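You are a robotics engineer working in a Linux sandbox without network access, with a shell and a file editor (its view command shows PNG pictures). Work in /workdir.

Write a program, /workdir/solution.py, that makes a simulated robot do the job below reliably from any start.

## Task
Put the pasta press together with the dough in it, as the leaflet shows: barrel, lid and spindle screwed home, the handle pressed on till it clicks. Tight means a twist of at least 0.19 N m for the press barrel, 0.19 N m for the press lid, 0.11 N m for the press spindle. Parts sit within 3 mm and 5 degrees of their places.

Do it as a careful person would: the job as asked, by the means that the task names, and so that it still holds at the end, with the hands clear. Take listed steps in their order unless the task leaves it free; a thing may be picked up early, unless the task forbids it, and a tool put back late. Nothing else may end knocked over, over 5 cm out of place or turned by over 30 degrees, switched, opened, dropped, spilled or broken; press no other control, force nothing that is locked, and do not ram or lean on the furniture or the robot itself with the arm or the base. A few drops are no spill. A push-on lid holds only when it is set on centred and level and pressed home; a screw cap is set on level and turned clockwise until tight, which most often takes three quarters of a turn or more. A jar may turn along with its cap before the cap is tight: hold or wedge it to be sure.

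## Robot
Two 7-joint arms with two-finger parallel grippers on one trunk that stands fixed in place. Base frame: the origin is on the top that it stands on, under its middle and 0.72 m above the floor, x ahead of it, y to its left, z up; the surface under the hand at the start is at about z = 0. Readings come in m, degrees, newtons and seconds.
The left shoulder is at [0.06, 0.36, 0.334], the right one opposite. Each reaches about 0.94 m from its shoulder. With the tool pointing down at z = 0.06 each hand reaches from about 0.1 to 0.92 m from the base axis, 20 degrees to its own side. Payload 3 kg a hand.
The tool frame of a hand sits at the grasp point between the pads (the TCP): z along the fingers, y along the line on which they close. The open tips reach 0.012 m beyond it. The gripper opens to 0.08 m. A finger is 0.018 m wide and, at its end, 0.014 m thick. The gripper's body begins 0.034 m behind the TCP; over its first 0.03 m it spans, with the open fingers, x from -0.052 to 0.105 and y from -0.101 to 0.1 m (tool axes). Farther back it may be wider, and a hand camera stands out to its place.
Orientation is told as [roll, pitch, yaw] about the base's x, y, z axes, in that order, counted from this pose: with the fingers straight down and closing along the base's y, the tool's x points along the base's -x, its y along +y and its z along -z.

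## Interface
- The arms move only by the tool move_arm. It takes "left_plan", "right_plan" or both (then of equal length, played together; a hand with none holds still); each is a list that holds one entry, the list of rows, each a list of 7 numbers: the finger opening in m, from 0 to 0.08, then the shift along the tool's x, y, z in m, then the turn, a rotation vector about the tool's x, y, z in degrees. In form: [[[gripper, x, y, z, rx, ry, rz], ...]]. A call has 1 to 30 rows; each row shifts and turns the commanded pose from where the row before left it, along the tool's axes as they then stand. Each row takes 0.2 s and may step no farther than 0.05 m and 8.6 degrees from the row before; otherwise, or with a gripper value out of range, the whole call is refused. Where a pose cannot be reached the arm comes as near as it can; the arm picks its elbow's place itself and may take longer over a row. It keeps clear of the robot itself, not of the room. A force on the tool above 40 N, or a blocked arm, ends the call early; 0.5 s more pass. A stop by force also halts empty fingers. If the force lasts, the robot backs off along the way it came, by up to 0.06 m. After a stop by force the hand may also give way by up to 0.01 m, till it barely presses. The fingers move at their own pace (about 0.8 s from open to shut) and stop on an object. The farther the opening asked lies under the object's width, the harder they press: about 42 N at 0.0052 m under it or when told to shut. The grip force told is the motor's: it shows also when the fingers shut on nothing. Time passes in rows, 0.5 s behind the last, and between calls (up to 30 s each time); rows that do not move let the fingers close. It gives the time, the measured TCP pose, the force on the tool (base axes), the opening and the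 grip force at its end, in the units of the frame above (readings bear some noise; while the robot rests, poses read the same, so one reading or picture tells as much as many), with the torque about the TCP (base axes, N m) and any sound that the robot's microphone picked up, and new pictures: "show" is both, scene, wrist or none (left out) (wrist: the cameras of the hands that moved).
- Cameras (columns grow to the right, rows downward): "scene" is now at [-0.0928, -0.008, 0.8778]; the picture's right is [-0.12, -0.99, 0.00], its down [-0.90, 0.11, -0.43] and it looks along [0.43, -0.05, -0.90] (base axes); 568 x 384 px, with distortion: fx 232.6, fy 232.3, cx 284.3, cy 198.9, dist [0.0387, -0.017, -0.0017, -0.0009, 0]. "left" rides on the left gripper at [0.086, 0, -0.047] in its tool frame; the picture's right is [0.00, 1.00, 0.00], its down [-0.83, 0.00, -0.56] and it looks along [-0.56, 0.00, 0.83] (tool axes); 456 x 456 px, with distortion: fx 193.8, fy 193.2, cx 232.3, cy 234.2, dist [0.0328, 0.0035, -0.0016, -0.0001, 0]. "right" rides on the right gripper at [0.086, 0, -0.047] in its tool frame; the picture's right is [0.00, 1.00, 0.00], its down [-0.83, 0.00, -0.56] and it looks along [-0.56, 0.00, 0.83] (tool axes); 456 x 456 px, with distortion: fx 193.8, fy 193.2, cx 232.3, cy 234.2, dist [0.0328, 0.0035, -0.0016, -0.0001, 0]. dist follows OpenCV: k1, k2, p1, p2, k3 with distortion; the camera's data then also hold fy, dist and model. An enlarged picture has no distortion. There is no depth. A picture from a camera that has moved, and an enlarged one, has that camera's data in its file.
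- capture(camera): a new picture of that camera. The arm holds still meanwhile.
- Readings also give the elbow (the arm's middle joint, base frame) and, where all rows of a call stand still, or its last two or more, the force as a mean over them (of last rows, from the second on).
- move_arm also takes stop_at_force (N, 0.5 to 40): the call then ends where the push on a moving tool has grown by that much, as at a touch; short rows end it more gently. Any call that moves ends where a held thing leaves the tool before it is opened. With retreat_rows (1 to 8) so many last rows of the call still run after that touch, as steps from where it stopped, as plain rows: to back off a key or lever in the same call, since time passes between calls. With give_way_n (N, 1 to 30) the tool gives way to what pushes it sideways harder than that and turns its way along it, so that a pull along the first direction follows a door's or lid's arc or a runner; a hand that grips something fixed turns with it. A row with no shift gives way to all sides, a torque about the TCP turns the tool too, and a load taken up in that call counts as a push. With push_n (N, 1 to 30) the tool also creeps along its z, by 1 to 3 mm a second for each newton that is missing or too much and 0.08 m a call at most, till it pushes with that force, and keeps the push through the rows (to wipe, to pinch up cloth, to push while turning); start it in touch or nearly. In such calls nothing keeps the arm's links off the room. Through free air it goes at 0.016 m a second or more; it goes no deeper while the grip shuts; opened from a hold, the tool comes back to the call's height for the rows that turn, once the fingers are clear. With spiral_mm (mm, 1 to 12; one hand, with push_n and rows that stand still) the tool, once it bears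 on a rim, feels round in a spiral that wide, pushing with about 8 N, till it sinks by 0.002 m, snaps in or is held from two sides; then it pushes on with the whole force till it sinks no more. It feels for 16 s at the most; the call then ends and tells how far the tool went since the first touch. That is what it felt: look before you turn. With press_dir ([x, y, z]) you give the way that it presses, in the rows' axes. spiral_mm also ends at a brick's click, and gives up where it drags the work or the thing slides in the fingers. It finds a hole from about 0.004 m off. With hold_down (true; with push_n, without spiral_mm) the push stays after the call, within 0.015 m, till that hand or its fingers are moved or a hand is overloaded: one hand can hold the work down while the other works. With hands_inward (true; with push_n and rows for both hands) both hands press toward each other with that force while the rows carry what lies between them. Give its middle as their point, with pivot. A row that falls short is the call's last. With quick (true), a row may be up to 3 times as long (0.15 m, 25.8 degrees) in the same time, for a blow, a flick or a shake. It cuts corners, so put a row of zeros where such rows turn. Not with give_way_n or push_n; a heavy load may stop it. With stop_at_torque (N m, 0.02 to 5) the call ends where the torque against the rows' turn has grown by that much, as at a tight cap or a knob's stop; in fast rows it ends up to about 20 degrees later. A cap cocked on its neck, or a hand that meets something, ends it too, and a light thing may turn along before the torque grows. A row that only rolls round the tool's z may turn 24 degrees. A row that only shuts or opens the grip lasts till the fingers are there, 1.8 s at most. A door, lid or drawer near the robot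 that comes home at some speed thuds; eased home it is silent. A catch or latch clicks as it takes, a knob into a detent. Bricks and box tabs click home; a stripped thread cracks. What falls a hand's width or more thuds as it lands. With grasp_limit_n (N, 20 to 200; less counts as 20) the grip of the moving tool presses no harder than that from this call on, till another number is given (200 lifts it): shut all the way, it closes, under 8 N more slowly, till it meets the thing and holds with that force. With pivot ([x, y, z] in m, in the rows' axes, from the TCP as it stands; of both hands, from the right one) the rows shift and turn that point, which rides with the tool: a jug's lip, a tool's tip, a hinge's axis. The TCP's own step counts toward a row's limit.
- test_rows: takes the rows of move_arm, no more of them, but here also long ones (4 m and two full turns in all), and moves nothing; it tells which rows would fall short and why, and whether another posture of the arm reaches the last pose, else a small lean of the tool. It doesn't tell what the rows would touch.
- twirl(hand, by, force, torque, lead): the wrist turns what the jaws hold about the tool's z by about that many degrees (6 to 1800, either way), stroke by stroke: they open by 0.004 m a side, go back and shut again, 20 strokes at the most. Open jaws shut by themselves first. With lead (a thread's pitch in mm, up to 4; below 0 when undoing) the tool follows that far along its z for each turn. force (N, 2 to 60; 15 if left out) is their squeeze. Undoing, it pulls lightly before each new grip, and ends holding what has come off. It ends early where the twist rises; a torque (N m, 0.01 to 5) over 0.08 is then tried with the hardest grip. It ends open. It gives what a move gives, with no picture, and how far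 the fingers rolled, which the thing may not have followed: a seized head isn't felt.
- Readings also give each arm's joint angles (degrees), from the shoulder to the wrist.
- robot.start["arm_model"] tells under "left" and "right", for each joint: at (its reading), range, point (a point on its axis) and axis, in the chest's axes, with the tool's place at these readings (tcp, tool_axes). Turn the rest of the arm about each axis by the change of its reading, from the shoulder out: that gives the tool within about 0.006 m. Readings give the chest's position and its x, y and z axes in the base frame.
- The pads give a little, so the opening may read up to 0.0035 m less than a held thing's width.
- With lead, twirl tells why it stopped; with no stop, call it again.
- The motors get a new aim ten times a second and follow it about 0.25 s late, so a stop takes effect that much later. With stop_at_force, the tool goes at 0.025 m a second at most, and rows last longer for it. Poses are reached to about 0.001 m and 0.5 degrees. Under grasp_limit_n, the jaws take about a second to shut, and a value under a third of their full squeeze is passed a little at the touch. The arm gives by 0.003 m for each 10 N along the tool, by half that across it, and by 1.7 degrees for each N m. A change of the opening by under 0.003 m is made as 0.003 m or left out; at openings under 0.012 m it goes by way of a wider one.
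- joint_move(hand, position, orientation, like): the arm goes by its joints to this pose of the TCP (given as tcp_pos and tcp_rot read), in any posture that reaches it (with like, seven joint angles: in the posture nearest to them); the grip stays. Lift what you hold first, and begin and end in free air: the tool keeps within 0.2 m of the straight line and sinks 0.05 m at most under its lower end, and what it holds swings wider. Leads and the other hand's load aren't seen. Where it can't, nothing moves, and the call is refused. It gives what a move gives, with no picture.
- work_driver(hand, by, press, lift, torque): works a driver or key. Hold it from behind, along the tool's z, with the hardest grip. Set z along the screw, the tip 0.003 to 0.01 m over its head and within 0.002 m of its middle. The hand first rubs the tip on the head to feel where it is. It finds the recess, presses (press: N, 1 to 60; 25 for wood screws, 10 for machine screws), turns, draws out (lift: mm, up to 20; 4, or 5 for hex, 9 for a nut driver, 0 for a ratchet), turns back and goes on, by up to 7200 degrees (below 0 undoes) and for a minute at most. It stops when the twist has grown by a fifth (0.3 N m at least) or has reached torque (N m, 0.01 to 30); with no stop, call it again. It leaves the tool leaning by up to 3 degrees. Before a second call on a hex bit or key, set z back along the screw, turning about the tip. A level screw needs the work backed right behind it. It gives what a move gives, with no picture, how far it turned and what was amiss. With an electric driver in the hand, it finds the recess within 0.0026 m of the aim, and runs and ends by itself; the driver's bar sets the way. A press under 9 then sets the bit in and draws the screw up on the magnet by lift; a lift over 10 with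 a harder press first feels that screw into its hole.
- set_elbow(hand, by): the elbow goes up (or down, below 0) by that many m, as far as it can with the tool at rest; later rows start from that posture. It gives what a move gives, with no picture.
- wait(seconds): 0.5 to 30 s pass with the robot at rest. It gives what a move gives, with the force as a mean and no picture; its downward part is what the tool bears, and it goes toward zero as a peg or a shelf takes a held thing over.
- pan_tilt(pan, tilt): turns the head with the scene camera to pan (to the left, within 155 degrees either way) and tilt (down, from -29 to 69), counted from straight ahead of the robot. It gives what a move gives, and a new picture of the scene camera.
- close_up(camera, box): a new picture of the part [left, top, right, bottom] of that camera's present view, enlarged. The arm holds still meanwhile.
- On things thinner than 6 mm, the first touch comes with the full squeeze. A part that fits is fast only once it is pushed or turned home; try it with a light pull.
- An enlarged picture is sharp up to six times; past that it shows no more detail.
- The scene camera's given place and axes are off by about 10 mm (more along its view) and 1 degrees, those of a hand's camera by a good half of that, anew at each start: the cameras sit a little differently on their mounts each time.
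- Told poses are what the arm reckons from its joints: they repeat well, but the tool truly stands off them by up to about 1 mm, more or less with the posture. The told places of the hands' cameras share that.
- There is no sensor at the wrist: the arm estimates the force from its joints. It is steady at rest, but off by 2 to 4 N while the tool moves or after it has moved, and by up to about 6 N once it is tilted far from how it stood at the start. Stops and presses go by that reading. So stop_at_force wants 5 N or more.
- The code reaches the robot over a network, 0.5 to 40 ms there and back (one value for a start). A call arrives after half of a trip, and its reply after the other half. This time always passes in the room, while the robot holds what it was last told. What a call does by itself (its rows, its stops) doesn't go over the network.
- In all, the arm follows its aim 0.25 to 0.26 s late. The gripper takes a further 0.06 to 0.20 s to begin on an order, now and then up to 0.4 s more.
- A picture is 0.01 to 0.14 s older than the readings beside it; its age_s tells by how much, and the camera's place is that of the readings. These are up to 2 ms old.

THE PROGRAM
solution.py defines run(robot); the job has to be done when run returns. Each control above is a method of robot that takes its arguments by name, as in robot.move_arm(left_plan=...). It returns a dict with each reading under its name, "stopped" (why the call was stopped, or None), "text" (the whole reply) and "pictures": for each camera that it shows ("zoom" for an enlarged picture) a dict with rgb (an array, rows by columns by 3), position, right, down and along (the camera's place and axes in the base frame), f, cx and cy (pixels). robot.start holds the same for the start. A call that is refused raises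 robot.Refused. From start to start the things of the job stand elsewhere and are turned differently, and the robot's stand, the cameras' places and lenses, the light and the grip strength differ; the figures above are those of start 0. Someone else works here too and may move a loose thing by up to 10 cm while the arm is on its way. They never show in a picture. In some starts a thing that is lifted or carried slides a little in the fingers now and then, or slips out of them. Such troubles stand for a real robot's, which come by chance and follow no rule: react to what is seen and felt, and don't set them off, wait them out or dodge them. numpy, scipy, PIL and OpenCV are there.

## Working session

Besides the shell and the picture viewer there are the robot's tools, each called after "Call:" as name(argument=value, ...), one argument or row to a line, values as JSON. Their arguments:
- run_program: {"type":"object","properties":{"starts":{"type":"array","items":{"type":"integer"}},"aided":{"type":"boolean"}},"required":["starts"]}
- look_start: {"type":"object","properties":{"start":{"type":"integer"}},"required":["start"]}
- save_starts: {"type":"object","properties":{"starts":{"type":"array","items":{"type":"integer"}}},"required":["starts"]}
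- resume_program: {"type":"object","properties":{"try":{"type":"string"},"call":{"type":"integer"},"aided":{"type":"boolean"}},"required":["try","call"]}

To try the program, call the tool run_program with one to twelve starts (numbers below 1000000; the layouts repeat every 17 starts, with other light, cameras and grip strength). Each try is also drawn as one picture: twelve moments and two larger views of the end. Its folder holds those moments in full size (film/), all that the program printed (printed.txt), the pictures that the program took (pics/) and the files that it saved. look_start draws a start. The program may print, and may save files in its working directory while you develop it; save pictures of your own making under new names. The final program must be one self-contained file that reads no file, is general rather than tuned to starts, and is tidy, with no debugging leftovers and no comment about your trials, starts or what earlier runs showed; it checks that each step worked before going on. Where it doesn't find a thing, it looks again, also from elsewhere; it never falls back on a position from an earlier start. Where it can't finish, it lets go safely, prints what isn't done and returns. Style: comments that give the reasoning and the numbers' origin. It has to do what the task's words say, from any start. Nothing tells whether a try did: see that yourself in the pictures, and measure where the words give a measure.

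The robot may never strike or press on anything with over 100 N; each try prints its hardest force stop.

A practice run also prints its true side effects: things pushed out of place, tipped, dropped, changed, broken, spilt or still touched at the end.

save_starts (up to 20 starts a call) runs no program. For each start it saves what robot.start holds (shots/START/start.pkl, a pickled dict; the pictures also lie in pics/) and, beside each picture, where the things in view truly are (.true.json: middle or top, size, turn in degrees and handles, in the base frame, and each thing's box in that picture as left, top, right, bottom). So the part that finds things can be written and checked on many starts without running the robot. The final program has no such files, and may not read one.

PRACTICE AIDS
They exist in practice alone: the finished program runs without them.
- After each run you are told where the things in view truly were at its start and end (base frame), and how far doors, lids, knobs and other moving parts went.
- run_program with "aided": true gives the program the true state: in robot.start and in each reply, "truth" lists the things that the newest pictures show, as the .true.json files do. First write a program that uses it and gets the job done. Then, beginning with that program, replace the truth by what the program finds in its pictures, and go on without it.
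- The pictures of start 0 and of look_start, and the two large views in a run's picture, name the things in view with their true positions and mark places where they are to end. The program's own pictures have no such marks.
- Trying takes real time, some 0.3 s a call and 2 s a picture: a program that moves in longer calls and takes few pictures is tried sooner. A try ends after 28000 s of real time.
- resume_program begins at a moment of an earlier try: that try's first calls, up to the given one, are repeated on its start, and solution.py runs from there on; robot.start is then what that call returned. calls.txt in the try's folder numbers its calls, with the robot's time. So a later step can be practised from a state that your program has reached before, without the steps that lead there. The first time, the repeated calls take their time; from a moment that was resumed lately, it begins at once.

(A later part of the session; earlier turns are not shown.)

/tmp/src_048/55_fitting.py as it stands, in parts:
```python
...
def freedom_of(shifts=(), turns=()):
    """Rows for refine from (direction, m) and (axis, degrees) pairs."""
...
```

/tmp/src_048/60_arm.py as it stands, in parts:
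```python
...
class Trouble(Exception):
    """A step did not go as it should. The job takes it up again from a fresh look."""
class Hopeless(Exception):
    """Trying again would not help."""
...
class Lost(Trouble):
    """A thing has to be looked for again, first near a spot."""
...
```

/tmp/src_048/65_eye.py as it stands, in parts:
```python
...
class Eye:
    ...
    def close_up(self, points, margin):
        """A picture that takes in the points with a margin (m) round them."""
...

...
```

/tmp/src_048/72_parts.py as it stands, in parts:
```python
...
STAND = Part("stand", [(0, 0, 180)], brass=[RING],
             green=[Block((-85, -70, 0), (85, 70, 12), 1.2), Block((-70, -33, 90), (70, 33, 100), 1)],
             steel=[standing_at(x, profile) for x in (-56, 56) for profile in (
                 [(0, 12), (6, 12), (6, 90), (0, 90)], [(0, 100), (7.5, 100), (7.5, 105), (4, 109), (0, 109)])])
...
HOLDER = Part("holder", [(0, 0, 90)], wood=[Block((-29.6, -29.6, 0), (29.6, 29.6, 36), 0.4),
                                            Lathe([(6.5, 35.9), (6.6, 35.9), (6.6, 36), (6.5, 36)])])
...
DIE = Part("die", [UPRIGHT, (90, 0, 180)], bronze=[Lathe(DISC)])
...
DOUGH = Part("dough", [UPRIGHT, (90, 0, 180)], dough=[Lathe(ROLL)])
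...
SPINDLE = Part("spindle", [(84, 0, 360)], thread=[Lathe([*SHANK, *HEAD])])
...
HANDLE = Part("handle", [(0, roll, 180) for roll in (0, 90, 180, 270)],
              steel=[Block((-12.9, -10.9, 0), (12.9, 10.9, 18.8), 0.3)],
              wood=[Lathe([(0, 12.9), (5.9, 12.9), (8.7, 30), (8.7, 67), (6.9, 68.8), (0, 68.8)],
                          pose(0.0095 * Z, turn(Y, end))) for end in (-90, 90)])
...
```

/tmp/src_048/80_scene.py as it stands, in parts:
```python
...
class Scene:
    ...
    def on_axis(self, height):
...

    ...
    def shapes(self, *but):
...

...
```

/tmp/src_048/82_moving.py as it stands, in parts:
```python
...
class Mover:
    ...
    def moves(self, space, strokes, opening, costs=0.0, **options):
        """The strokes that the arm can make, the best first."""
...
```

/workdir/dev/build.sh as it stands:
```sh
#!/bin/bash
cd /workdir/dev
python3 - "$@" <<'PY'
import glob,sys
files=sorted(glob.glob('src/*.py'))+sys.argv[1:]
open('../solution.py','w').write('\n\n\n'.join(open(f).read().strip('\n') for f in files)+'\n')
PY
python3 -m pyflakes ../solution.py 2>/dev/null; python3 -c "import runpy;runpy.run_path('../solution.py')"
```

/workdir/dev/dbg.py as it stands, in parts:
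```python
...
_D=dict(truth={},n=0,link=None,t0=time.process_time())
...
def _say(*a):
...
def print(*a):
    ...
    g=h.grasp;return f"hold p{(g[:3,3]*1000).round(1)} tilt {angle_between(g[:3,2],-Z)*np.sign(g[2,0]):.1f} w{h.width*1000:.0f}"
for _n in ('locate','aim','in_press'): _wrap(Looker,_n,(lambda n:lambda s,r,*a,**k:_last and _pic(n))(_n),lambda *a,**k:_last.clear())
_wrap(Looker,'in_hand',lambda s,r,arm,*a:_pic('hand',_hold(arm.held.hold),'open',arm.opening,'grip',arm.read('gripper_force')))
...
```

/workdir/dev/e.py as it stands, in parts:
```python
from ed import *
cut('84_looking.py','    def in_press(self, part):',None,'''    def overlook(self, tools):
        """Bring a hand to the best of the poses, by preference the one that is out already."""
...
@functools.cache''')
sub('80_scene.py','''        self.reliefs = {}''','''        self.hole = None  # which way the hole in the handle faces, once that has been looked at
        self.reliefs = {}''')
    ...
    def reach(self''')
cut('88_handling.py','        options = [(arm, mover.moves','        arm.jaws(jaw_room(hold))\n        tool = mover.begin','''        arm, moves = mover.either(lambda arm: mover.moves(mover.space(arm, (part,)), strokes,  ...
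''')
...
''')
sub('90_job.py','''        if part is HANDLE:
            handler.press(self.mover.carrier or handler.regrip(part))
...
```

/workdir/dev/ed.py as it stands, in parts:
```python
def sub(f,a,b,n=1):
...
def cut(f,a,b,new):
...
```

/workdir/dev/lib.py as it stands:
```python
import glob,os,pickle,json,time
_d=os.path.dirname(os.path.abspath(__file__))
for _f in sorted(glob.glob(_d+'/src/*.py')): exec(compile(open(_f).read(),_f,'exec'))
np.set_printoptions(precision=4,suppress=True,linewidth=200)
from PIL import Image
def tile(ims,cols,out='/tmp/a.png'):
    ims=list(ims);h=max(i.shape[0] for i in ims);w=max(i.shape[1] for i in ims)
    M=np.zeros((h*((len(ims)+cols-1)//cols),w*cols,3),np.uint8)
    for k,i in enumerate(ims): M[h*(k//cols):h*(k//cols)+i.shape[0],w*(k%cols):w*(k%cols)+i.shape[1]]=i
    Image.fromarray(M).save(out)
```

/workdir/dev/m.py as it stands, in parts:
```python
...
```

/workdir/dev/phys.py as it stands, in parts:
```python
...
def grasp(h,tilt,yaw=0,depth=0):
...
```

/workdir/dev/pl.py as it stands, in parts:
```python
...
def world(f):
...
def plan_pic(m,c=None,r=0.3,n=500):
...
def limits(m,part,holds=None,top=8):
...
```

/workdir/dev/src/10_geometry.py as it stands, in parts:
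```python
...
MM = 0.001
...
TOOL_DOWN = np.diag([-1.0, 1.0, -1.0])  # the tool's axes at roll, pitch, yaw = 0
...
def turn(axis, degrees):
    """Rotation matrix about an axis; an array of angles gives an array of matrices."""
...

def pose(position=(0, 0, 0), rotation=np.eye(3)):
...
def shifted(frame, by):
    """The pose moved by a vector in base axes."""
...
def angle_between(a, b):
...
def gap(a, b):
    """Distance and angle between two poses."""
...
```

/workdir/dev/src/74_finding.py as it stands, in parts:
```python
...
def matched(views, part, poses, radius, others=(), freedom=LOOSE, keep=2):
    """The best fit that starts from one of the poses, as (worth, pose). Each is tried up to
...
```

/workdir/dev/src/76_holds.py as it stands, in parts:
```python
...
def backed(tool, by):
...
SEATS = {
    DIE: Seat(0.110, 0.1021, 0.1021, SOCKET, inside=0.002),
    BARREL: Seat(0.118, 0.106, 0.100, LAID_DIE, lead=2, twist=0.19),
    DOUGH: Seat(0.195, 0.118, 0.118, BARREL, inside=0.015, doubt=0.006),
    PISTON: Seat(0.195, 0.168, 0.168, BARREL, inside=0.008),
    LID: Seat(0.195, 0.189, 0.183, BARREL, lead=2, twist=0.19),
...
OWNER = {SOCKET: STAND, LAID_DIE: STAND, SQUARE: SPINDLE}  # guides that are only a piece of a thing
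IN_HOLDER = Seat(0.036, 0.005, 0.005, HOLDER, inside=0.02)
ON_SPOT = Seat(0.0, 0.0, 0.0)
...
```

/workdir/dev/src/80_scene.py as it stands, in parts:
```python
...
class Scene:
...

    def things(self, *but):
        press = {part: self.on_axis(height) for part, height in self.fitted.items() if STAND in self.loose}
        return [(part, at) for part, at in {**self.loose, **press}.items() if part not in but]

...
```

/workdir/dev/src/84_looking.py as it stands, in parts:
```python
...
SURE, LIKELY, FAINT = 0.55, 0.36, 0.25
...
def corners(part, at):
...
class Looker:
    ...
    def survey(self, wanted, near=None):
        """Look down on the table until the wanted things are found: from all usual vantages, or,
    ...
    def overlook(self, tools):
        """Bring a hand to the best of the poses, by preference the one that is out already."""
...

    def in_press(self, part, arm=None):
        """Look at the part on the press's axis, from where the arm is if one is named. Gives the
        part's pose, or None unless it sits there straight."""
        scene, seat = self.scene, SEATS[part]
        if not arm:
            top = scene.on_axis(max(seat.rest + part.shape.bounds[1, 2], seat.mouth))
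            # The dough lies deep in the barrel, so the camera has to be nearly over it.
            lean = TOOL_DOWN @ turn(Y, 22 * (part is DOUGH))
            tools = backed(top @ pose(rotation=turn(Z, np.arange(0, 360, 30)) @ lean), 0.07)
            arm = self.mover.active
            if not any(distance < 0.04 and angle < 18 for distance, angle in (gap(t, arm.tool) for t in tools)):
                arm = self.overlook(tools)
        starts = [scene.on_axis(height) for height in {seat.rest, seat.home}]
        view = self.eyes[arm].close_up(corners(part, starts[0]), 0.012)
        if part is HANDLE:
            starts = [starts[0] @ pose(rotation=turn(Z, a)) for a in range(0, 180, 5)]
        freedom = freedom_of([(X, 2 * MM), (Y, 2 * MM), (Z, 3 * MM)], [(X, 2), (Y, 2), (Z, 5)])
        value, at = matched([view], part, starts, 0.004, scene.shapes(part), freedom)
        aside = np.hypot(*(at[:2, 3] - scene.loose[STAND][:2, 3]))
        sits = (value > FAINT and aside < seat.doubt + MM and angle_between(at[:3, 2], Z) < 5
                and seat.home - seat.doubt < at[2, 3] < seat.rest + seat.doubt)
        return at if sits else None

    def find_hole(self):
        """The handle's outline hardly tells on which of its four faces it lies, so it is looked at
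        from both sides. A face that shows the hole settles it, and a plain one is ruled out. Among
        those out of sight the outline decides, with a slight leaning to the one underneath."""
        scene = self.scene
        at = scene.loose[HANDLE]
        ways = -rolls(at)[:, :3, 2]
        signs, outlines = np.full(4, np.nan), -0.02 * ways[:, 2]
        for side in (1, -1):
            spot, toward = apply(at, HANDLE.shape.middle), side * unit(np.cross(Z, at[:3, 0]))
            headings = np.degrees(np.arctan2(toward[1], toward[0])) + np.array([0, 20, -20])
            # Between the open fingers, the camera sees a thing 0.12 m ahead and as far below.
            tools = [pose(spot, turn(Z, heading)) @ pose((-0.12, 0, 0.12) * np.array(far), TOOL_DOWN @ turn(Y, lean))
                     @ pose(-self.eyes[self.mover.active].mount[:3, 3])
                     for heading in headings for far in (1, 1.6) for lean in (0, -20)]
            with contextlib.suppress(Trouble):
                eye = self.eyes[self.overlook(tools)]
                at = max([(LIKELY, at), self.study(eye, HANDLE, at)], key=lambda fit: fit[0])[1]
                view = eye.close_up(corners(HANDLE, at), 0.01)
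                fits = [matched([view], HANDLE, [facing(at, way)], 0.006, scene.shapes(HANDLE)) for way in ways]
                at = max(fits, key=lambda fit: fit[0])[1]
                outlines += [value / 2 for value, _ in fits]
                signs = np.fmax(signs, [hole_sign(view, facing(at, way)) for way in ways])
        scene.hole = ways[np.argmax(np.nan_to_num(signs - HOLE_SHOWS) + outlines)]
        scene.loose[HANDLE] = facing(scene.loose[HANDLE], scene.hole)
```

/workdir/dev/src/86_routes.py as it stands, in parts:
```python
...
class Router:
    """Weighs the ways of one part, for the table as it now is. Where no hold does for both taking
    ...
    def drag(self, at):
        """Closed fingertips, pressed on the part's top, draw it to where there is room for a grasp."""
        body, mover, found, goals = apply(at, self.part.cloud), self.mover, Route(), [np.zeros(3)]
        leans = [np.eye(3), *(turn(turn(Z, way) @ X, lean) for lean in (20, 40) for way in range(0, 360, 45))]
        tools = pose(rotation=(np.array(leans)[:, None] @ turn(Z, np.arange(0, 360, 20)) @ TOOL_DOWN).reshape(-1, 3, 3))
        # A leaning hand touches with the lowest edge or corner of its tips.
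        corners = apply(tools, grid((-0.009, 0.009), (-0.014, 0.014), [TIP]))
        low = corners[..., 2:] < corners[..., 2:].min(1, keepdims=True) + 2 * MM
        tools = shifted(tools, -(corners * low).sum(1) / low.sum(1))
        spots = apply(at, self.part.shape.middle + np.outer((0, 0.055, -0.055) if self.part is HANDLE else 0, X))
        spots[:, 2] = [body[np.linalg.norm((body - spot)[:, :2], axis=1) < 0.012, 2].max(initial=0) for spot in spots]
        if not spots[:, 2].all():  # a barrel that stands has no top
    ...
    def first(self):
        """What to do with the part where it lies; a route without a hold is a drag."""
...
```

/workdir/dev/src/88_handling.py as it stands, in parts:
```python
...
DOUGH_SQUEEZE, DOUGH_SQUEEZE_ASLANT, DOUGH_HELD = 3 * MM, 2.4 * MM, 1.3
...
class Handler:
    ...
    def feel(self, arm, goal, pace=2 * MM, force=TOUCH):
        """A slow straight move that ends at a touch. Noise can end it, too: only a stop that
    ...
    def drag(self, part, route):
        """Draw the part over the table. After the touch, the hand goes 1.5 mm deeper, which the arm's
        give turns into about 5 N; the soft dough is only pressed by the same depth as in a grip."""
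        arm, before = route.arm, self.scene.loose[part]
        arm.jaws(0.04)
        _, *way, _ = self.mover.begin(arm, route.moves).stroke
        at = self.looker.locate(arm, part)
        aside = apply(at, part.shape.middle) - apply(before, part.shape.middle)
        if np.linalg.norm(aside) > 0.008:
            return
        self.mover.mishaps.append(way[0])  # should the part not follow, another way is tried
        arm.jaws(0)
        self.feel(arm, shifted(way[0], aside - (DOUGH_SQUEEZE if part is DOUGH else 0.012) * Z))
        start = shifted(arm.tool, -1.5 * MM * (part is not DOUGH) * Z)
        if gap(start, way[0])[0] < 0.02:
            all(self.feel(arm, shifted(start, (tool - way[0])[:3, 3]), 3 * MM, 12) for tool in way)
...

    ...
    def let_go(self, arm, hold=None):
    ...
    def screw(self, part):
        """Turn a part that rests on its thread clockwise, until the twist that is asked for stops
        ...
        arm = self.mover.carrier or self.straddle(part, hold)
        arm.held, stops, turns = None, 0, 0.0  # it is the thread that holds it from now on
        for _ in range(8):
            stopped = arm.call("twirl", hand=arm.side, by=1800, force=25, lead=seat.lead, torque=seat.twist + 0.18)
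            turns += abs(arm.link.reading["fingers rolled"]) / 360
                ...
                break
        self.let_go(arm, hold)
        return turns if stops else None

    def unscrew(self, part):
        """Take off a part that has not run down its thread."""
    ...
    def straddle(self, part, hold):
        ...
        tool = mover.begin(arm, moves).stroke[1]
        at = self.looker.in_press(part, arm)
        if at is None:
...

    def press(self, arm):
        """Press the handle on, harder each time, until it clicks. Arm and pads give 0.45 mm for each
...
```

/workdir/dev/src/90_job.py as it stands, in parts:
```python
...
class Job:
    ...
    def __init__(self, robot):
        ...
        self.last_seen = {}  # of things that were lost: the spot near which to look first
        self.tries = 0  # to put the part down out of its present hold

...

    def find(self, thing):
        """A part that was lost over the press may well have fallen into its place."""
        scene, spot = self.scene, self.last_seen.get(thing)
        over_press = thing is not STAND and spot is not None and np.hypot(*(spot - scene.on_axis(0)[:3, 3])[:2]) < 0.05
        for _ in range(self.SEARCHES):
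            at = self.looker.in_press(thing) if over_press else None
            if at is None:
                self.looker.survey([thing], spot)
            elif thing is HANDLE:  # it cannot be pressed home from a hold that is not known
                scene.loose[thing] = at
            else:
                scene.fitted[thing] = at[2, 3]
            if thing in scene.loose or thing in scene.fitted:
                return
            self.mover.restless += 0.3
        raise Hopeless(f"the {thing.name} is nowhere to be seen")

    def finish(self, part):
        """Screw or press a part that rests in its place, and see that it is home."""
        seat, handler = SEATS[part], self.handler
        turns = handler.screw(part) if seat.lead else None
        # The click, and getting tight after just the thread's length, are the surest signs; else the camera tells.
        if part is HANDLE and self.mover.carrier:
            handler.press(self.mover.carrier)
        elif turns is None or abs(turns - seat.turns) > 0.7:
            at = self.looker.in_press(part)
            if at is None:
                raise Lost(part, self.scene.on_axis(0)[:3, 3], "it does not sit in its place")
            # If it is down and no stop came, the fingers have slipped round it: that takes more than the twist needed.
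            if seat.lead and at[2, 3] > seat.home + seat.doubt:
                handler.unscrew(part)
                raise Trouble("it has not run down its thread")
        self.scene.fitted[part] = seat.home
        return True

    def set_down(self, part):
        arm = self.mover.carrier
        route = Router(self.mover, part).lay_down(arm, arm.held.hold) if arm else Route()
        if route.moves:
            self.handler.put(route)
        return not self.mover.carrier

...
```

```bash
cd /workdir/dev; W=200 ./lg 49 8516 'spindle|holder|REFUSED|lowered' 200 | awk '{t=substr($1,2)+0} t>550' | head -40
```

```text
[596] FIRST spindle merit -3.47 right hold p[ 3.9 0. 76.3] tilt 78.0 w26 q [ 64. 11. 2. 150. -18. 20. 103.] seat None 
[610] d053_locate_spindle w 0.49 at [0.3152 0.0015 0.0046] tilt 84.1 yaw 158 
[616] d054_locate_spindle w 0.45 at [0.3152 0.0016 0.0054] tilt 84.2 yaw 159 
[621] grip spindle asked 0.0 open 0.0251 N 37.5
[622] d055_hand_spindle w 0.51 at [0.3152 0.0011 0.0444] tilt 84.3 yaw -22 hold p[ 4.7 0. 76.6] tilt 78.2 w26 open 0.0251 grip 37.1
[622] NEXT spindle merit -2.77 right hold p[ 4.7 0. 76.6] tilt 78.2 w26 q [-14. 9. -2. 143. 38. 79. 19.] seat 0.036 [ 0.3578 -0.2802] 
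[628] d056_hand_spindle w 0.40 at [ 0.4006 -0.3535 0.0764] tilt 19.8 yaw -60 hold p[ 4.6 0. 76.5] tilt 78.3 w26 open 0.0251 grip 36.9
[628] d057_aim_holder w 0.73 at [ 0.3608 -0.2794 0.001 ] tilt 0.0 yaw -1 
[631] d058_hand_spindle w 0.44 at [ 0.361 -0.279 0.0618] tilt 0.3 yaw -60 hold p[ 4.6 -0. 76.6] tilt 78.3 w26 open 0.0251 grip 37.3
[634] d059_hand_spindle w 0.41 at [ 0.3595 -0.279 0.0419] tilt 0.5 yaw -60 hold p[ 4.7 -0. 76.7] tilt 78.2 w26 open 0.0251 grip 36.6
[638] d060_hand_spindle w 0.43 at [ 0.3601 -0.2795 0.0425] tilt 0.5 yaw -60 hold p[ 4.7 -0. 76.7] tilt 78.1 w26 open 0.0251 grip 36.9
[642] lowered [ 0.2 0. -0.8] F [ 4. 1. -4.3]
[645] FIRST spindle merit -0.37 left hold p[ 0. 0. 78.] tilt 0.0 w26 q [ 50. 41. 18. 88. -15. 54. -47.] seat None 
[655] d061_locate_spindle w 0.39 at [ 0.3603 -0.2792 0.0039] tilt 1.0 yaw -60 
[662] d062_locate_spindle w 0.51 at [ 0.3615 -0.278 0.0078] tilt 0.3 yaw -60 
[670] grip spindle asked 0.0 open 0.0253 N 37.3
[672] d063_hand_spindle w 0.55 at [ 0.3603 -0.2781 0.0828] tilt 0.2 yaw -120 hold p[-0.5 0.1 78.8] tilt 0.5 w26 open 0.0253 grip 36.8
[672] NEXT spindle merit -0.11 left hold p[-0.5 0.1 78.8] tilt 0.5 w26 q [ 63. 5. -5. 109. -0. 66. -47.] seat 0.217 [ 0.3626 -0.1353] 
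[676] d064_hand_spindle w 0.47 at [ 0.3629 -0.1367 0.2708] tilt 0.5 yaw -106 hold p[-2.2 -0. 80.3] tilt 0.2 w26 open 0.0253 grip 36.8
[676] >>> spindle: the spindle has slid in the fingers
[676] NEXT spindle merit -2.52 left hold p[-2.2 -0. 80.3] tilt 0.2 w26 q [ 44. 41. 27. 87. -21. 57. -134.] seat 0.036 [ 0.3578 -0.2802] 
[681] d065_hand_spindle w 0.57 at [ 0.3573 -0.2803 0.0899] tilt 0.5 yaw 150 hold p[-3.2 0.1 80.8] tilt -0.4 w26 open 0.0253 grip 37.2
[681] d066_aim_holder w 0.76 at [ 0.3614 -0.2817 0.0002] tilt 0.0 yaw 0 
[685] d067_hand_spindle w 0.55 at [ 0.3611 -0.2822 0.0609] tilt 0.3 yaw 150 hold p[-3. 0.1 80.7] tilt -0.4 w26 open 0.0253 grip 37.0
[685] d068_aim_holder w 0.76 at [ 0.3611 -0.2812 -0.0002] tilt 0.0 yaw 0 
[688] d069_hand_spindle w 0.57 at [ 0.3611 -0.281 0.0414] tilt 0.4 yaw 150 hold p[-2.9 -0. 80.6] tilt -0.4 w26 open 0.0253 grip 37.0
[688] d070_aim_holder w 0.73 at [ 0.3608 -0.2813 -0.0004] tilt 0.0 yaw 0 
[691] d071_hand_spindle w 0.55 at [ 0.3598 -0.2816 0.041 ] tilt 0.4 yaw 150 hold p[-2.8 -0. 80.6] tilt -0.3 w26 open 0.0253 grip 37.1
[691] d072_aim_holder w 0.73 at [ 0.3607 -0.2811 -0.0002] tilt 0.0 yaw 0 
[695] d073_hand_spindle w 0.56 at [ 0.3613 -0.2809 0.0406] tilt 0.1 yaw 149 hold p[-2.7 -0. 80.5] tilt -0.3 w26 open 0.0253 grip 36.9
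[695] d074_aim_holder w 0.73 at [ 0.361 -0.2812 -0.0004] tilt 0.0 yaw 0 
[699] lowered [0.1 0.2 0.1] F [-1.4 1.5 -0.7]
[702] FIRST spindle merit -0.30 left hold p[ 0. 0. 78.] tilt 0.0 w26 q [ 45. 42. 25. 87. -20. 55. -134.] seat None 
[704] d075_locate_spindle w 0.42 at [ 0.3612 -0.2819 0.005 ] tilt 0.9 yaw 150 
[707] d076_locate_spindle w 0.51 at [ 0.3608 -0.2816 0.0051] tilt 0.9 yaw 150 
[713] grip spindle asked 0.0 open 0.0253 N 37.2
[715] >>> spindle: the spindle has slipped out of the fingers
[1027] vantage (0.32, -0.2) {spindle: 0.36}
[1041] vantage (0.32, -0.6) {spindle: 0.36}
[1054] vantage (0.5, -0.4) {spindle: 0.36}
```

```bash
cd /workdir/dev; W=220 ./lg 49 8508 'lead.: 4|SCREWED|in_press' 20; cat pl.py; ls ../runs/049_start8506 | grep -v '^d0'; W=200 ./seg 49 8506 0 116 14; grep -E "FIRST die" ../runs/04[167]_start{1706,3406,5106}/log.txt 2>/dev/null | cut -c1-200
```

```text
[140] d014_in_press_die w 0.71 at [ 0.3598 -0.0851 0.102 ] tilt 0.3 yaw -0 
[218] d022_in_press_barrel w 0.61 at [ 0.3613 -0.0841 0.1063] tilt 0.1 yaw -0 
[302] SCREWED barrel 3.0805555555555557
[415] d038_in_press_dough w 0.62 at [ 0.363 -0.0862 0.1188] tilt 1.3 yaw -0 
[455] d048_in_press_piston w 0.76 at [ 0.3606 -0.0859 0.1688] tilt 0.3 yaw -0 
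[504] d058_in_press_lid w 0.63 at [ 0.3596 -0.0853 0.1881] tilt 0.1 yaw -0 
[586] SCREWED lid 2.9472222222222224
[877] twirl {hand: left, by: 1800, force: 25, lead: 4, torque: 0.29} z 0.2835 F [0.0, -0.7, -0.9] Tz 0.12 w 0.0403 grip 0.0 fingers rolled: 1050.0 | strokes: 7
[953] twirl {hand: left, by: 1800, force: 25, lead: 4, torque: 0.29} z 0.2842 F [-0.7, -1.6, -0.2] Tz 0.17 w 0.0401 grip 0.1 fingers rolled: 900.0 | strokes: 6
[1023] twirl {hand: left, by: 1800, force: 25, lead: 4, torque: 0.29} z 0.2859 F [0.6, -0.9, -0.4] Tz 0.01 w 0.0389 grip 0.1 fingers rolled: 735.0 | strokes: 5
[1025] SCREWED spindle None
[1031] d083_in_press_spindle w 0.43 at [ 0.3601 -0.086 0.1908] tilt 0.9 yaw -0 
from lib import *
import sys
PARTS={p.name:p for p in (STAND,HOLDER,BOARD,*SEATS)}
class FakeArm:
    def __init__(s,side): s.side=side;s.joints=PARKED;s.held=None;s.opening=WIDE
    tool=property(lambda s:tool_poses(s.side,s.joints)[0])
def world(f):
    d=pickle.load(open(f,'rb'));sc=Scene();sc.loose={PARTS[k]:v for k,v in d['loose'].items()};sc.fitted={PARTS[k]:v for k,v in d.get('fitted',{}).items()};sc.rough=d['rough']
    m=Mover.__new__(Mover);m.scene=sc;m.arms=[FakeArm(s) for s in SHOULDER];m.floor=0;m.shunned={a:[] for a in m.arms};m.mishaps=[];m.active=None;m.restless=0;m.chance=np.random.default_rng(0)
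    return m
def plan_pic(m,c=None,r=0.3,n=500):
    sc=m.scene;c=sc.loose[STAND][:2,3] if c is None else c
    im=np.full((n,n,3),255,np.uint8)
    def px(p): return np.c_[n/2-(p[:,1]-c[1])/r*n/2,n/2-(p[:,0]-c[0])/r*n/2].astype(int)
    R=sc.rough[np.argsort(sc.rough[:,2])]
    R=R[(np.abs(R[:,:2]-c)<r).all(1)];col=cv2.applyColorMap(np.uint8(np.minimum(R[:,2:]/.12,1)*255),cv2.COLORMAP_JET)[:,0,::-1]
    for k,u in zip(col.tolist(),px(R).tolist()): cv2.circle(im,u,2,k,-1)
    for part,at in sc.things():
        for u in px(apply(at,part.cloud)): cv2.circle(im,tuple(u),1,(90,90,90),-1)
    for b in np.vstack([TRUNK_BALLS[:2],*(ARM_BASE_BALLS+[*s,0] for s in SHOULDER.values())]): cv2.circle(im,tuple(px(b[None])[0]),int(b[3]/r*n/2),(255,0,255),1)
    return im
def why(m,part):
    R=Router(m,part);at=m.scene.loose[part]
    for h in HOLDS[part]+SPARE_HOLDS.get(part,[]):
        tools=[f@h.grasp for f in alike(part,at)];st=np.array([[backed(t,STAND_OFF),backed(t,STAND_OFF/3),t,shifted(t,LIFT*Z)] for t in tools if t[2,2]<-.15])
        if not len(st): continue
        s=f"{(h.grasp[:3,3]*1000).round()} {angle_between(h.grasp[:3,2],-Z)*np.sign(h.grasp[2,0]):.0f} serves {serves(part,h)}"
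        for a in m.arms:
            hr=R.spaces[a].hand_room(st.reshape(-1,4,4),jaw_room(h),False).reshape(len(st),-1).min(1)
            s+=f" | {a.side} hand {hr.max()*1000:.0f} low {lowest_finger(st[:,2],jaw_room(h)).max()*1000:.1f} take {R.take(a,h,at,True).merit:.1f} fit {R.fit(a,h).merit:.1f}"
        print(s)
def parts_room(sp,joints):
    centres=link_centres(sp.side,joints)
    moving, inner, outer = LINK_OF_BALL >= 3, np.isin(LINK_OF_BALL, (1, 2)), LINK_OF_BALL >= 5
    hand = hand_balls(WIDE)[::2]
    ends = np.concatenate([centres[:, outer], apply(tool_poses(sp.side, joints), hand[:, :3])], 1)
    links, radii = centres[:, moving], LINK_RADII[moving]
    forearm = np.flatnonzero(LINK_OF_BALL == 5)[:-3];nt=len(TRUNK_BALLS);nb=nt+2*len(ARM_BASE_BALLS)
    g=lambda b:ball_gaps(links, radii, b[:, :3], b[:, 3])
    return np.array([sp.among_things(links, radii),(links[..., 2] - radii).min(-1),g(sp.robot[:nt]),g(sp.robot[nt:nb]),g(sp.robot[nb:]),
      ball_gaps(ends, np.r_[LINK_RADII[outer], hand[:, 3]], centres[:, inner], LINK_RADII[inner]),ball_gaps(ends[:, outer.sum():], hand[:, 3], centres[:, forearm], LINK_RADII[forearm])]).T
def limits(m,part,holds=None,top=8):
    R=Router(m,part);at=m.scene.loose[part];out=[]
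    for h in holds or HOLDS[part]+SPARE_HOLDS.get(part,[]):
        T=np.array(alike(part,at))@h.grasp;T=T[(T[:,2,2]<-.15)&(lowest_finger(T,jaw_room(h))>-.0025)]
        for t in T:
            st=np.array([backed(t,STAND_OFF),backed(t,STAND_OFF/3),t,shifted(t,LIFT*Z)])
            for a in m.arms:
                sp=R.spaces[a];hr=sp.hand_room(st,jaw_room(h),False).min()
                if hr<-.004: continue
                rolls=np.arange(-203,114,3.);J=postures(a.side,np.tile(st,(len(rolls),1,1)),np.repeat(rolls,4)).reshape(len(rolls),4,4,7).swapaxes(1,2).reshape(-1,4,7)
                J=J[(joint_room(J).min(1)>2)&(np.ptp(J,axis=1).max(1)<50)]
                if not len(J): continue
                P=parts_room(sp,J.reshape(-1,7)).reshape(len(J),4,-1).min(1);i=P.min(1).argmax()
                out.append((min(P[i].min()-.008,hr),f"{a.side} tilt {angle_between(h.grasp[:3,2],-Z)*np.sign(h.grasp[2,0]):.0f} h{h.grasp[2,3]*1000:.0f} roll {np.degrees(np.arcsin(t[2,1])):.0f} hand {hr*1000:.0f} things/table/post/bases/other/self/fore {(P[i]*1000).round().astype(int)} q {J[i,2].round().astype(int)}"))
    for o in sorted(out,key=lambda o:-o[0])[:top]: print(o[1])
if __name__=='__main__':
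    ims=[]
    for a in sys.argv[1:]:
        run,st,f,name=a.split(':');m=world(f'/workdir/runs/{int(run):03d}_start{st}/{f}.pkl');part=PARTS[name];print(a,m.scene.loose[part][:3,3],m.scene.loose[part][2,2].round(2));why(m,part);ims.append(plan_pic(m,m.scene.loose[part][:2,3],.22,400))
    tile(ims,min(len(ims),3))
calls.txt
film
film.png
log.txt
pics
printed.txt
scene.pkl
scene_fail.pkl
solution.py
[114] stand [ 0.4063 -0.5054 0.055 ] tilt 0 
[114] holder [ 0.3601 -0.6313 0.018 ] tilt 0 
[114] die [ 0.1954 -0.3623 0.008 ] tilt 0 
[114] barrel [ 0.1909 -0.2784 0.0253] tilt 93 
[114] dough [ 0.4055 -0.3786 0.0175] tilt 90 
[114] piston [ 0.2664 -0.5908 0.0131] tilt 0 
[114] handle [ 0.1872 -0.4862 0.0106] tilt 90 
[114] lid [ 0.2807 -0.6701 0.0171] tilt 0 
[114] spindle [ 0.1692 -0.6278 0.0103] tilt 84 
[114] board [ 0.3646 -0.3088 0.005 ] tilt 0 
[114] FIRST die merit -inf
[114] >>> die: no hand can take it
../runs/046_start3406/log.txt:[147 c134] FIRST die merit -inf
../runs/046_start3406/log.txt:[191 c163] FIRST die merit -12.48 left DRAG q [ 42.  71.  50.  64.  -9.  71. -65.] seat None  
../runs/046_start3406/log.txt:[250 c171] FIRST die merit -5.27 left hold p[ 1.7  0.  15.6] tilt 25.0 w38 q [ 40.  75.  54.  60. -33.  78.  67.] seat None  
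../runs/046_start3406/log.txt:[293 c174] FIRST die merit -1.74 right hold p[ 0.   0.  17.5] tilt 0.0 w38 q [ 16.  19.   0. 135.  -0.  26. -29.] seat None  
../runs/046_start3406/log.txt:[323 c180] FIRST die merit -1.78 right hold p[ 0.   0.  17.5] tilt 0.0 w38 q [ 20.  28.  -3. 120.   2.  32.  16.] seat None  
../runs/046_start3406/log.txt:[355 c185] FIRST die merit -1.85 right hold p[ 0.   0.  17.5] tilt 0.0 w38 q [ 20.  28.  -3. 120.   2.  32.   1.] seat None  
../runs/047_start5106/log.txt:[136 c136] FIRST die merit -12.07 left DRAG q [-138.  -70. -130.   65.   -9.   71.  -65.] seat None  
../runs/047_start5106/log.txt:[246 c150] FIRST die merit -4.74 left hold p[ 1.7  0.  15.6] tilt 25.0 w38 q [ 34.  75.  58.  64. -34.  72.  79.] seat None  
../runs/047_start5106/log.txt:[285 c154] FIRST die merit -1.65 right hold p[ 0.   0.  17.5] tilt 0.0 w38 q [ 16.  20.   2. 134.  -1.  26. -41.] seat None  
```

```bash
cd /workdir/dev; ./build.sh; W=210 ./seg 49 8508 780 880 14; echo; W=200 ./seg 49 8506 143 212 14; cat > q.py <<'EOF'
from pl import *
m=world('/workdir/runs/049_start8506/scene.pkl');limits(m,DIE,top=8)
a=plan_pic(m,m.scene.loose[DIE][:2,3],.25,500)
m=world('/workdir/runs/049_start8506/scene_fail.pkl');print(m.scene.loose.get(DIE)[:3,3]);limits(m,DIE,top=5)
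tile([a,plan_pic(m,m.scene.loose[DIE][:2,3],.25,500)],2)
EOF
timeout 500 ./py q.py
```

```text
[784] d074_locate_spindle w 0.37 at [ 0.3595 -0.2817 0.0047] tilt 0.3 yaw -45 
[788] d075_locate_spindle w 0.46 at [ 0.3593 -0.2816 0.0052] tilt 0.2 yaw -45 
[795] grip spindle asked 0.0 open 0.0252 N 36.7
[797] d076_hand_spindle w 0.53 at [ 0.3593 -0.2812 0.0814] tilt 0.5 yaw -120 hold p[ 0.2 -0.1 78.2] tilt -0.5 w26 open 0.0252 grip 36.9
[797] NEXT spindle merit -0.36 left hold p[ 0.2 -0.1 78.2] tilt -0.5 w26 q [-27. -16. 78. 119. 17. 65. -47.] seat 0.217 [ 0.3591 -0.085 ] 
[801] d077_hand_spindle w 0.57 at [ 0.3587 -0.0846 0.2721] tilt 0.2 yaw -91 hold p[ 0.4 -0. 78. ] tilt -0.3 w26 open 0.0252 grip 36.5
[801] d078_aim_lid w 0.70 at [ 0.3609 -0.084 0.1813] tilt 0.0 yaw -0 
[805] d079_hand_spindle w 0.61 at [ 0.3607 -0.0844 0.2401] tilt 0.2 yaw -90 hold p[ 0.4 0. 78. ] tilt 0.3 w26 open 0.0252 grip 36.9
[805] d080_aim_lid w 0.70 at [ 0.3605 -0.0842 0.1814] tilt 0.0 yaw -0 
[808] d081_hand_spindle w 0.60 at [ 0.361 -0.0844 0.2207] tilt 0.1 yaw -91 hold p[ 0.3 -0. 78. ] tilt -0.4 w26 open 0.0252 grip 36.9
[808] d082_aim_lid w 0.68 at [ 0.3606 -0.0844 0.1815] tilt 0.0 yaw -0 
[811] {saf: 6} z 0.2859 F [0.8, -5.5, -4.3] Tz 0.15 w 0.0252 grip 37.1  touch
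[812] {saf: 6} z 0.2859 F [0.3, -0.2, -0.5] Tz 0.13 w 0.0252 grip 36.9  touch
[812] lowered [-0.5 -0.5 -0.6] F [ 0.3 -0.2 -0.5]

[143] die [ 0.1955 -0.3629 0.008 ] tilt 0 
[143] FIRST die merit -15.93 left DRAG q [-134. -68. -136. 64. -2. 71. -68.] seat None 
[176] d001_locate_die w 0.77 at [ 0.1973 -0.3618 0.0005] tilt 0.3 yaw 0 
[195] FIRST die merit -6.64 left hold p[ 1.7 0. 15.6] tilt 25.0 w38 q [-136. -77. -128. 50. -28. 76. 76.] seat None 
[210] d002_locate_die w -0.09 at [ 0.264 -0.354 -0.002] tilt 0.2 yaw 0 
[210] >>> die: the die is not where it was
right tilt 45 h15 roll -0 hand -2 things/table/post/bases/other/self/fore [ 40  63  53 112  89  40  90] q [-104  -47  122  162   61   69  -38]
[ 0.1714 -0.4091 -0.    ]
```

View /tmp/a.png

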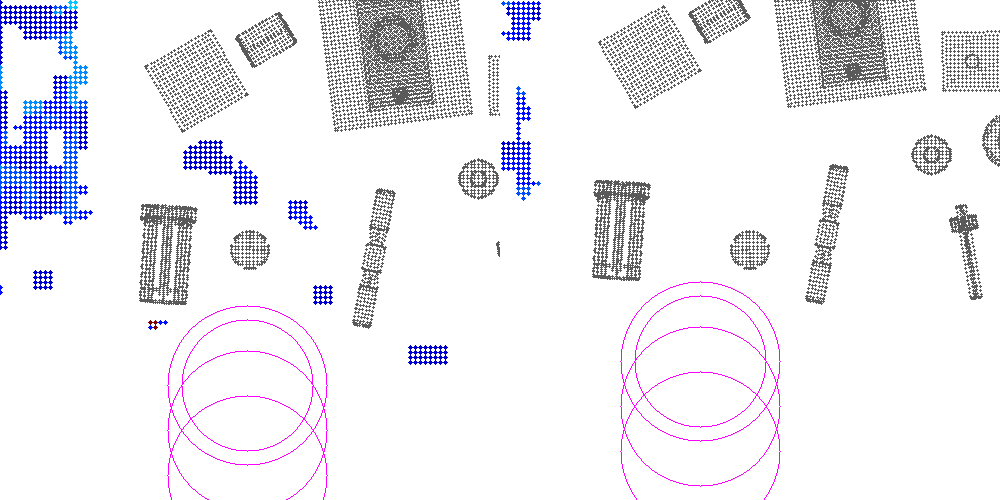

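```bash
cd /workdir/runs/049_start8506; awk '{print}' calls.txt | head -2 | cut -c1-200; grep -nE '(17[0-9]|18[0-9]|19[0-9])\.[0-9]+ ?s' calls.txt | cut -c1-220 | head -24; ls film; ls pics | tail -n +60 | head -30 | tr '\n' ' '
```

```text
1 0.0 s capture
2 0.1 s capture
116:116 172.1 s joint_move
117:117 174.2 s joint_move
118:118 176.4 s joint_move
119:119 176.4 s close_up
120:120 178.1 s move_arm
121:121 184.6 s move_arm
122:122 187.3 s move_arm
123:123 188.0 s move_arm
124:124 190.5 s move_arm
125:125 193.2 s move_arm
126:126 194.7 s move_arm
00_0s.png
01_16s.png
02_42s.png
03_62s.png
04_84s.png
05_100s.png
06_125s.png
07_172s.png
08_205s.png
09_251s.png
10_324s.png
11_376s.png
041_zoom.png 049_right.json 049_right.png 051_right.json 051_right.png 053_right.json 053_right.png 055_right.json 055_right.png 058_right.json 058_right.png 059_zoom.json 059_zoom.png 060_zoom.json 060_zoom.png 061_zoom.json 061_zoom.png 062_zoom.json 062_zoom.png 063_zoom.json 063_zoom.png 065_zoom.json 065_zoom.png 066_zoom.json 066_zoom.png 068_zoom.json 068_zoom.png 069_zoom.json 069_zoom.png 070_zoom.json 
```

```bash
cd /workdir/dev; ls ../runs/049_start8506/pics | grep -E '^(11|12|13)[0-9].*png' | tr '\n' ' '; python3 m.py 49 8506 1 2 'film/07_172s.png' 'film/08_205s.png'; for r in 46:3406 47:5106; do W=200 ./seg ${r%:*} ${r#*:} 136 290 30 | grep -E 'saf|locate|FIRST|>>>' | head -9; echo; done
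```

```text
110_zoom.png 111_zoom.png 113_zoom.png 114_zoom.png 115_zoom.png 117_zoom.png 118_zoom.png 119_zoom.png 120_zoom.png 123_right.png 125_right.png 127_right.png 129_right.png 131_right.png 132_zoom.png [147] FIRST die merit -inf
[147] >>> die: no hand can take it
[191] FIRST die merit -12.48 left DRAG q [ 42. 71. 50. 64. -9. 71. -65.] seat None 
[230] d001_locate_die w 0.78 at [ 0.1961 -0.3619 0.0005] tilt 0.1 yaw -0 
[241] {saf: 6} z 0.0357 F [1.6, 1.1, 2.5] Tz 0.11 w 0.0 grip 33.7  touch
[243] {saf: 6} z 0.0358 F [2.0, 1.6, 1.7] Tz 0.06 w 0.0 grip 34.0  touch
[250] FIRST die merit -5.27 left hold p[ 1.7 0. 15.6] tilt 25.0 w38 q [ 40. 75. 54. 60. -33. 78. 67.] seat None 
[264] d002_locate_die w 0.44 at [ 0.2605 -0.3321 -0.0038] tilt 6.9 yaw 1 
[266] d003_locate_die w 0.51 at [ 0.2574 -0.3318 0.0004] tilt 0.3 yaw 1 

[136] FIRST die merit -12.07 left DRAG q [-138. -70. -130. 65. -9. 71. -65.] seat None 
[226] d001_locate_die w 0.72 at [ 0.1968 -0.3614 -0.0001] tilt 0.1 yaw 0 
[237] {saf: 6} z 0.0347 F [-1.2, 0.4, 2.1] Tz 0.16 w 0.0 grip 28.5  touch
[238] {saf: 6} z 0.0346 F [-0.2, 0.5, 2.5] Tz 0.09 w 0.0 grip 29.0  touch
[246] FIRST die merit -4.74 left hold p[ 1.7 0. 15.6] tilt 25.0 w38 q [ 34. 75. 58. 64. -34. 72. 79.] seat None 
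[259] d002_locate_die w 0.75 at [ 0.2677 -0.3309 -0.0003] tilt 0.0 yaw 0 
[263] d003_locate_die w 0.74 at [ 0.2678 -0.3309 -0.0005] tilt 0.2 yaw 0 
[285] FIRST die merit -1.65 right hold p[ 0. 0. 17.5] tilt 0.0 w38 q [ 16. 20. 2. 134. -1. 26. -41.] seat None 
```

View /tmp/a.png

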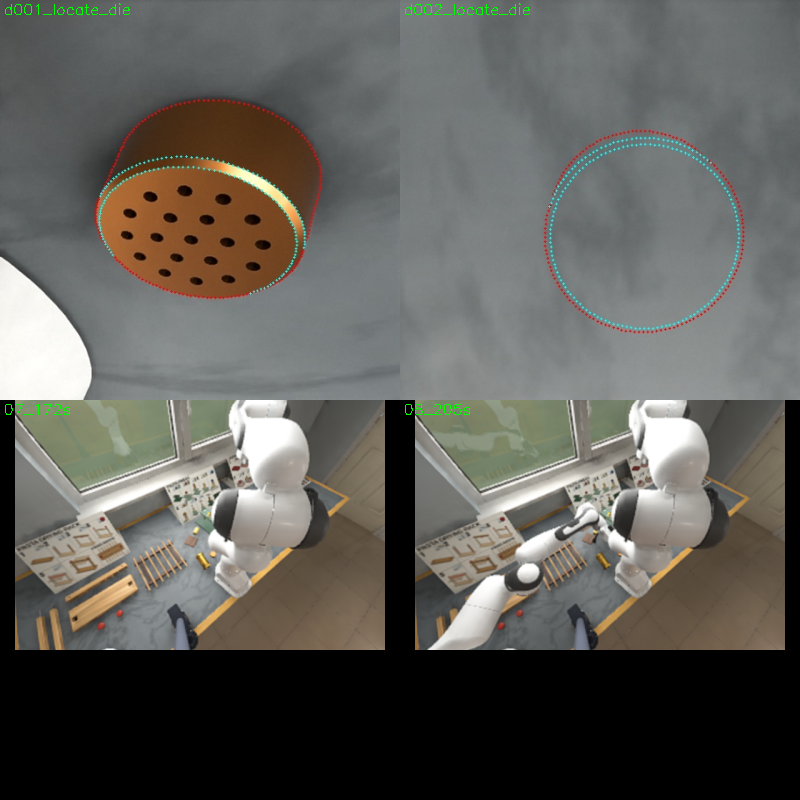

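```bash
cd /workdir/dev; rm -rf /tmp/src_049; cp -r src /tmp/src_049; grep -l 'SCREWED.*None' ../runs/*/log.txt; cat > /tmp/p92.py <<'EOF'
from ed import *
# looking for a part in either kind of seat
cut('84_looking.py','    def in_press(self','    def find_hole','''    def seated(self, part, seat, arm=None):
        """Look at the part in its seat in the press or the holder, from where the arm is if one is named.
        Gives the part's pose, or None unless it sits there straight."""
        scene, base = self.scene, self.scene.bearer(seat)
        if not arm:
            top = shifted(base, max(seat.rest + part.shape.bounds[1, 2], seat.mouth) * Z)
            # The dough lies deep in the barrel, so the camera has to be nearly over it.
            lean = TOOL_DOWN @ turn(Y, 22 * (part is DOUGH))
            tools = backed(top @ pose(rotation=turn(Z, np.arange(0, 360, 30)) @ lean), 0.07)
            arm = self.mover.active
            if not any(distance < 0.04 and angle < 18 for distance, angle in (gap(t, arm.tool) for t in tools)):
                arm = self.overlook(tools)
        starts = [shifted(base, height * Z) for height in {seat.rest, seat.home}]
        view = self.eyes[arm].close_up(corners(part, starts[0]), 0.012)
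        if part is HANDLE:
            starts = [starts[0] @ pose(rotation=turn(Z, a)) for a in range(0, 180, 5)]
        freedom = freedom_of([(X, 2 * MM), (Y, 2 * MM), (Z, 3 * MM)], [(X, 2), (Y, 2), (Z, 5)])
        value, at = matched([view], part, starts, 0.004, scene.shapes(part), freedom)
        sits = (value > FAINT and np.hypot(*(at - base)[:2, 3]) < seat.doubt + MM and angle_between(at[:3, 2], Z) < 5
                and seat.home - seat.doubt < at[2, 3] < seat.rest + seat.doubt)
        return at if sits else None

''')
sub('80_scene.py','''    def things(self''','''    def bearer(self, seat):
        """The pose of what bears a seat, or None where that is not known."""
        return self.loose.get(HOLDER if seat is IN_HOLDER else STAND)

    def things(self''')
sub('76_holds.py','HOLDER, inside=0.02)','HOLDER, inside=0.02, doubt=0.007)')
sub('88_handling.py','self.looker.in_press(part, arm)','self.looker.seated(part, SEATS[part], arm)')
sub('dbg.py',"'in_press')","'seated')")
cut('90_job.py','    def find(self','    def set_down','''    def find(self, thing):
        """A lost part may well have fallen into its place, or back into the holder. The first look goes
        there if it was lost near by; otherwise that comes once the table has been searched in vain."""
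        scene, spot = self.scene, self.last_seen.get(thing)
        seats = [] if thing is STAND else [SEATS[thing]] + [IN_HOLDER] * (thing is SPINDLE and HOLDER in scene.loose)
        for in_vain in range(self.SEARCHES):
            for seat in seats:
                near = spot is not None and np.hypot(*(spot - scene.bearer(seat)[:3, 3])[:2]) < 0.05
                at = self.looker.seated(thing, seat) if near or in_vain else None
                if at is None:
                    continue
                if seat is IN_HOLDER or thing is HANDLE:  # the handle cannot be pressed home from an unknown hold
                    scene.loose[thing] = at
                else:
                    scene.fitted[thing] = at[2, 3]
                return
            self.looker.survey([thing], spot)
            if thing in scene.loose:
                return
            self.mover.restless += 0.3
        raise Hopeless(f"the {thing.name} is nowhere to be seen")

    def finish(self, part):
        """Screw or press a part that rests in its place, and see that it is home."""
        seat, handler = SEATS[part], self.handler
        turns = handler.screw(part) if seat.lead else None
        # The click, and getting tight after just the thread's length, are the surest signs; else the camera tells.
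        if part is HANDLE and self.mover.carrier:
            handler.press(self.mover.carrier)
        elif turns is None or abs(turns - seat.turns) > 0.7:
            at = self.looker.seated(part, seat)
            if at is None:
                raise Lost(part, self.scene.on_axis(0)[:3, 3], "it does not sit in its place")
            if seat.lead and at[2, 3] > seat.home + seat.doubt:
                handler.unscrew(part)
                raise Trouble("it has not run down its thread")
            # The fingers may have slipped round it. If they do so from a fresh hold, too, it is tight: slipping
            # under the hardest grip takes more than the twist that is needed.
            if seat.lead and turns is None and part not in self.slipped_round:
                self.slipped_round.add(part)
                raise Trouble("it is down, but the twist has not risen")
        self.scene.fitted[part] = seat.home
        return True

''')
sub('90_job.py','''        self.tries = 0  # to put''','''        self.slipped_round = set()  # parts that have been screwed down without a stop
        self.tries = 0  # to put''')
# screwing: keep the hand level with the part
sub('88_handling.py','''        arm.held, stops, turns = None, 0, 0.0  # it is the thread that holds it from now on
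''','''        arm.held, stops, turns = None, 0, 0.0  # it is the thread that holds it from now on
        top, bottom = arm.tool[2, 3], seat.home + hold.grasp[2, 3]
''')
sub('88_handling.py','''                break
        self.let_go(arm, hold)
        return turns''','''                break
            # The hand can creep upward from stroke to stroke, until only its tips are left on the part.
            crept = arm.tool[2, 3] - max(top - turns * seat.lead * MM, bottom)
            if crept > 2 * MM:
                self.feel(arm, shifted(arm.tool, -crept * Z))
        self.let_go(arm, hold)
        return turns''')
# dragging
sub('88_handling.py','''        self.feel(arm, shifted(way[0], aside - (DOUGH_SQUEEZE if part is DOUGH else 0.012) * Z))
''','''        touched = not self.feel(arm, shifted(way[0], aside - (DOUGH_SQUEEZE if part is DOUGH else 0.012) * Z))
''')
sub('88_handling.py','''        if gap(start, way[0])[0] < 0.02:''','''        if (touched or part is DOUGH) and gap(start, way[0])[0] < 0.02:''')
sub('86_routes.py','for lean in (20, 40) for way','for lean in (20, 40, 58) for way')
EOF
PYTHONPATH=. python3 /tmp/p92.py; grep -n in_press src/*.py; ./build.sh; cat > q.py <<'EOF'
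from pl import *
import time
for f in ('049_start8506/scene_fail','049_start8506/scene','047_start5106/scene','046_start3406/scene'):
    m=world(f'/workdir/runs/{f}.pkl');t=time.time();r=Router(m,DIE).first()
    print(f,round(r.merit,2),r.arm and r.arm.side,r.hold and r.hold.grasp[:3,2].round(2),r.moves and (r.moves[0].joints.round(),r.moves[0].stroke[1][:3,2].round(2),r.moves[0].stroke[-1][:3,3].round(3)),round(time.time()-t),flush=True)
EOF
timeout 550 ./py q.py
```

```text
../runs/033_start5/log.txt
../runs/033_start9/log.txt
../runs/049_start8508/log.txt
049_start8506/scene_fail -14.2 right None (array([-115.,   77.,   76.,  159.,  -57.,  115.,   67.]), array([-0.85,  0.  , -0.53]), array([ 0.265, -0.349,  0.073])) 28
049_start8506/scene -inf None None () 7
047_start5106/scene -12.04 left None (array([-138.,  -70., -130.,   65.,   -9.,   71.,  -65.]), array([-0.64,  0.  , -0.77]), array([ 0.259, -0.327,  0.075])) 20
046_start3406/scene -inf None None () 7
```

```bash
cd /workdir/dev; cat > x8.py <<'EOF'
# ---- development: forget the spindle once it stands in the holder
_adv0=Job.advance
def _adv(self,part):
    sc=self.scene
    if part is SPINDLE and not self.mover.carrier and SPINDLE in sc.loose:
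        if not _D.get('neg'):
            _D['neg']=1;_say('NEG RESULT holder',self.looker.seated(SPINDLE,IN_HOLDER) is not None)
        elif sc.loose[SPINDLE][2,2]>0.9 and not _D.get('forgot'):
            _D['forgot']=1;p=sc.loose[SPINDLE][:3,3]
            raise Lost(SPINDLE,p+(0.2*Y if sc.loose[STAND][1,3]<-0.12 and sc.loose[STAND][1,3]>-0.2 else 0),'forgotten on purpose')
    return _adv0(self,part)
Job.advance=_adv
EOF
sed -i 's/if _D\[.np.\]>9/if _D["np"]>12/' dbg.py; ./build.sh dbg.py x8.py
```

```text
(no output)
```

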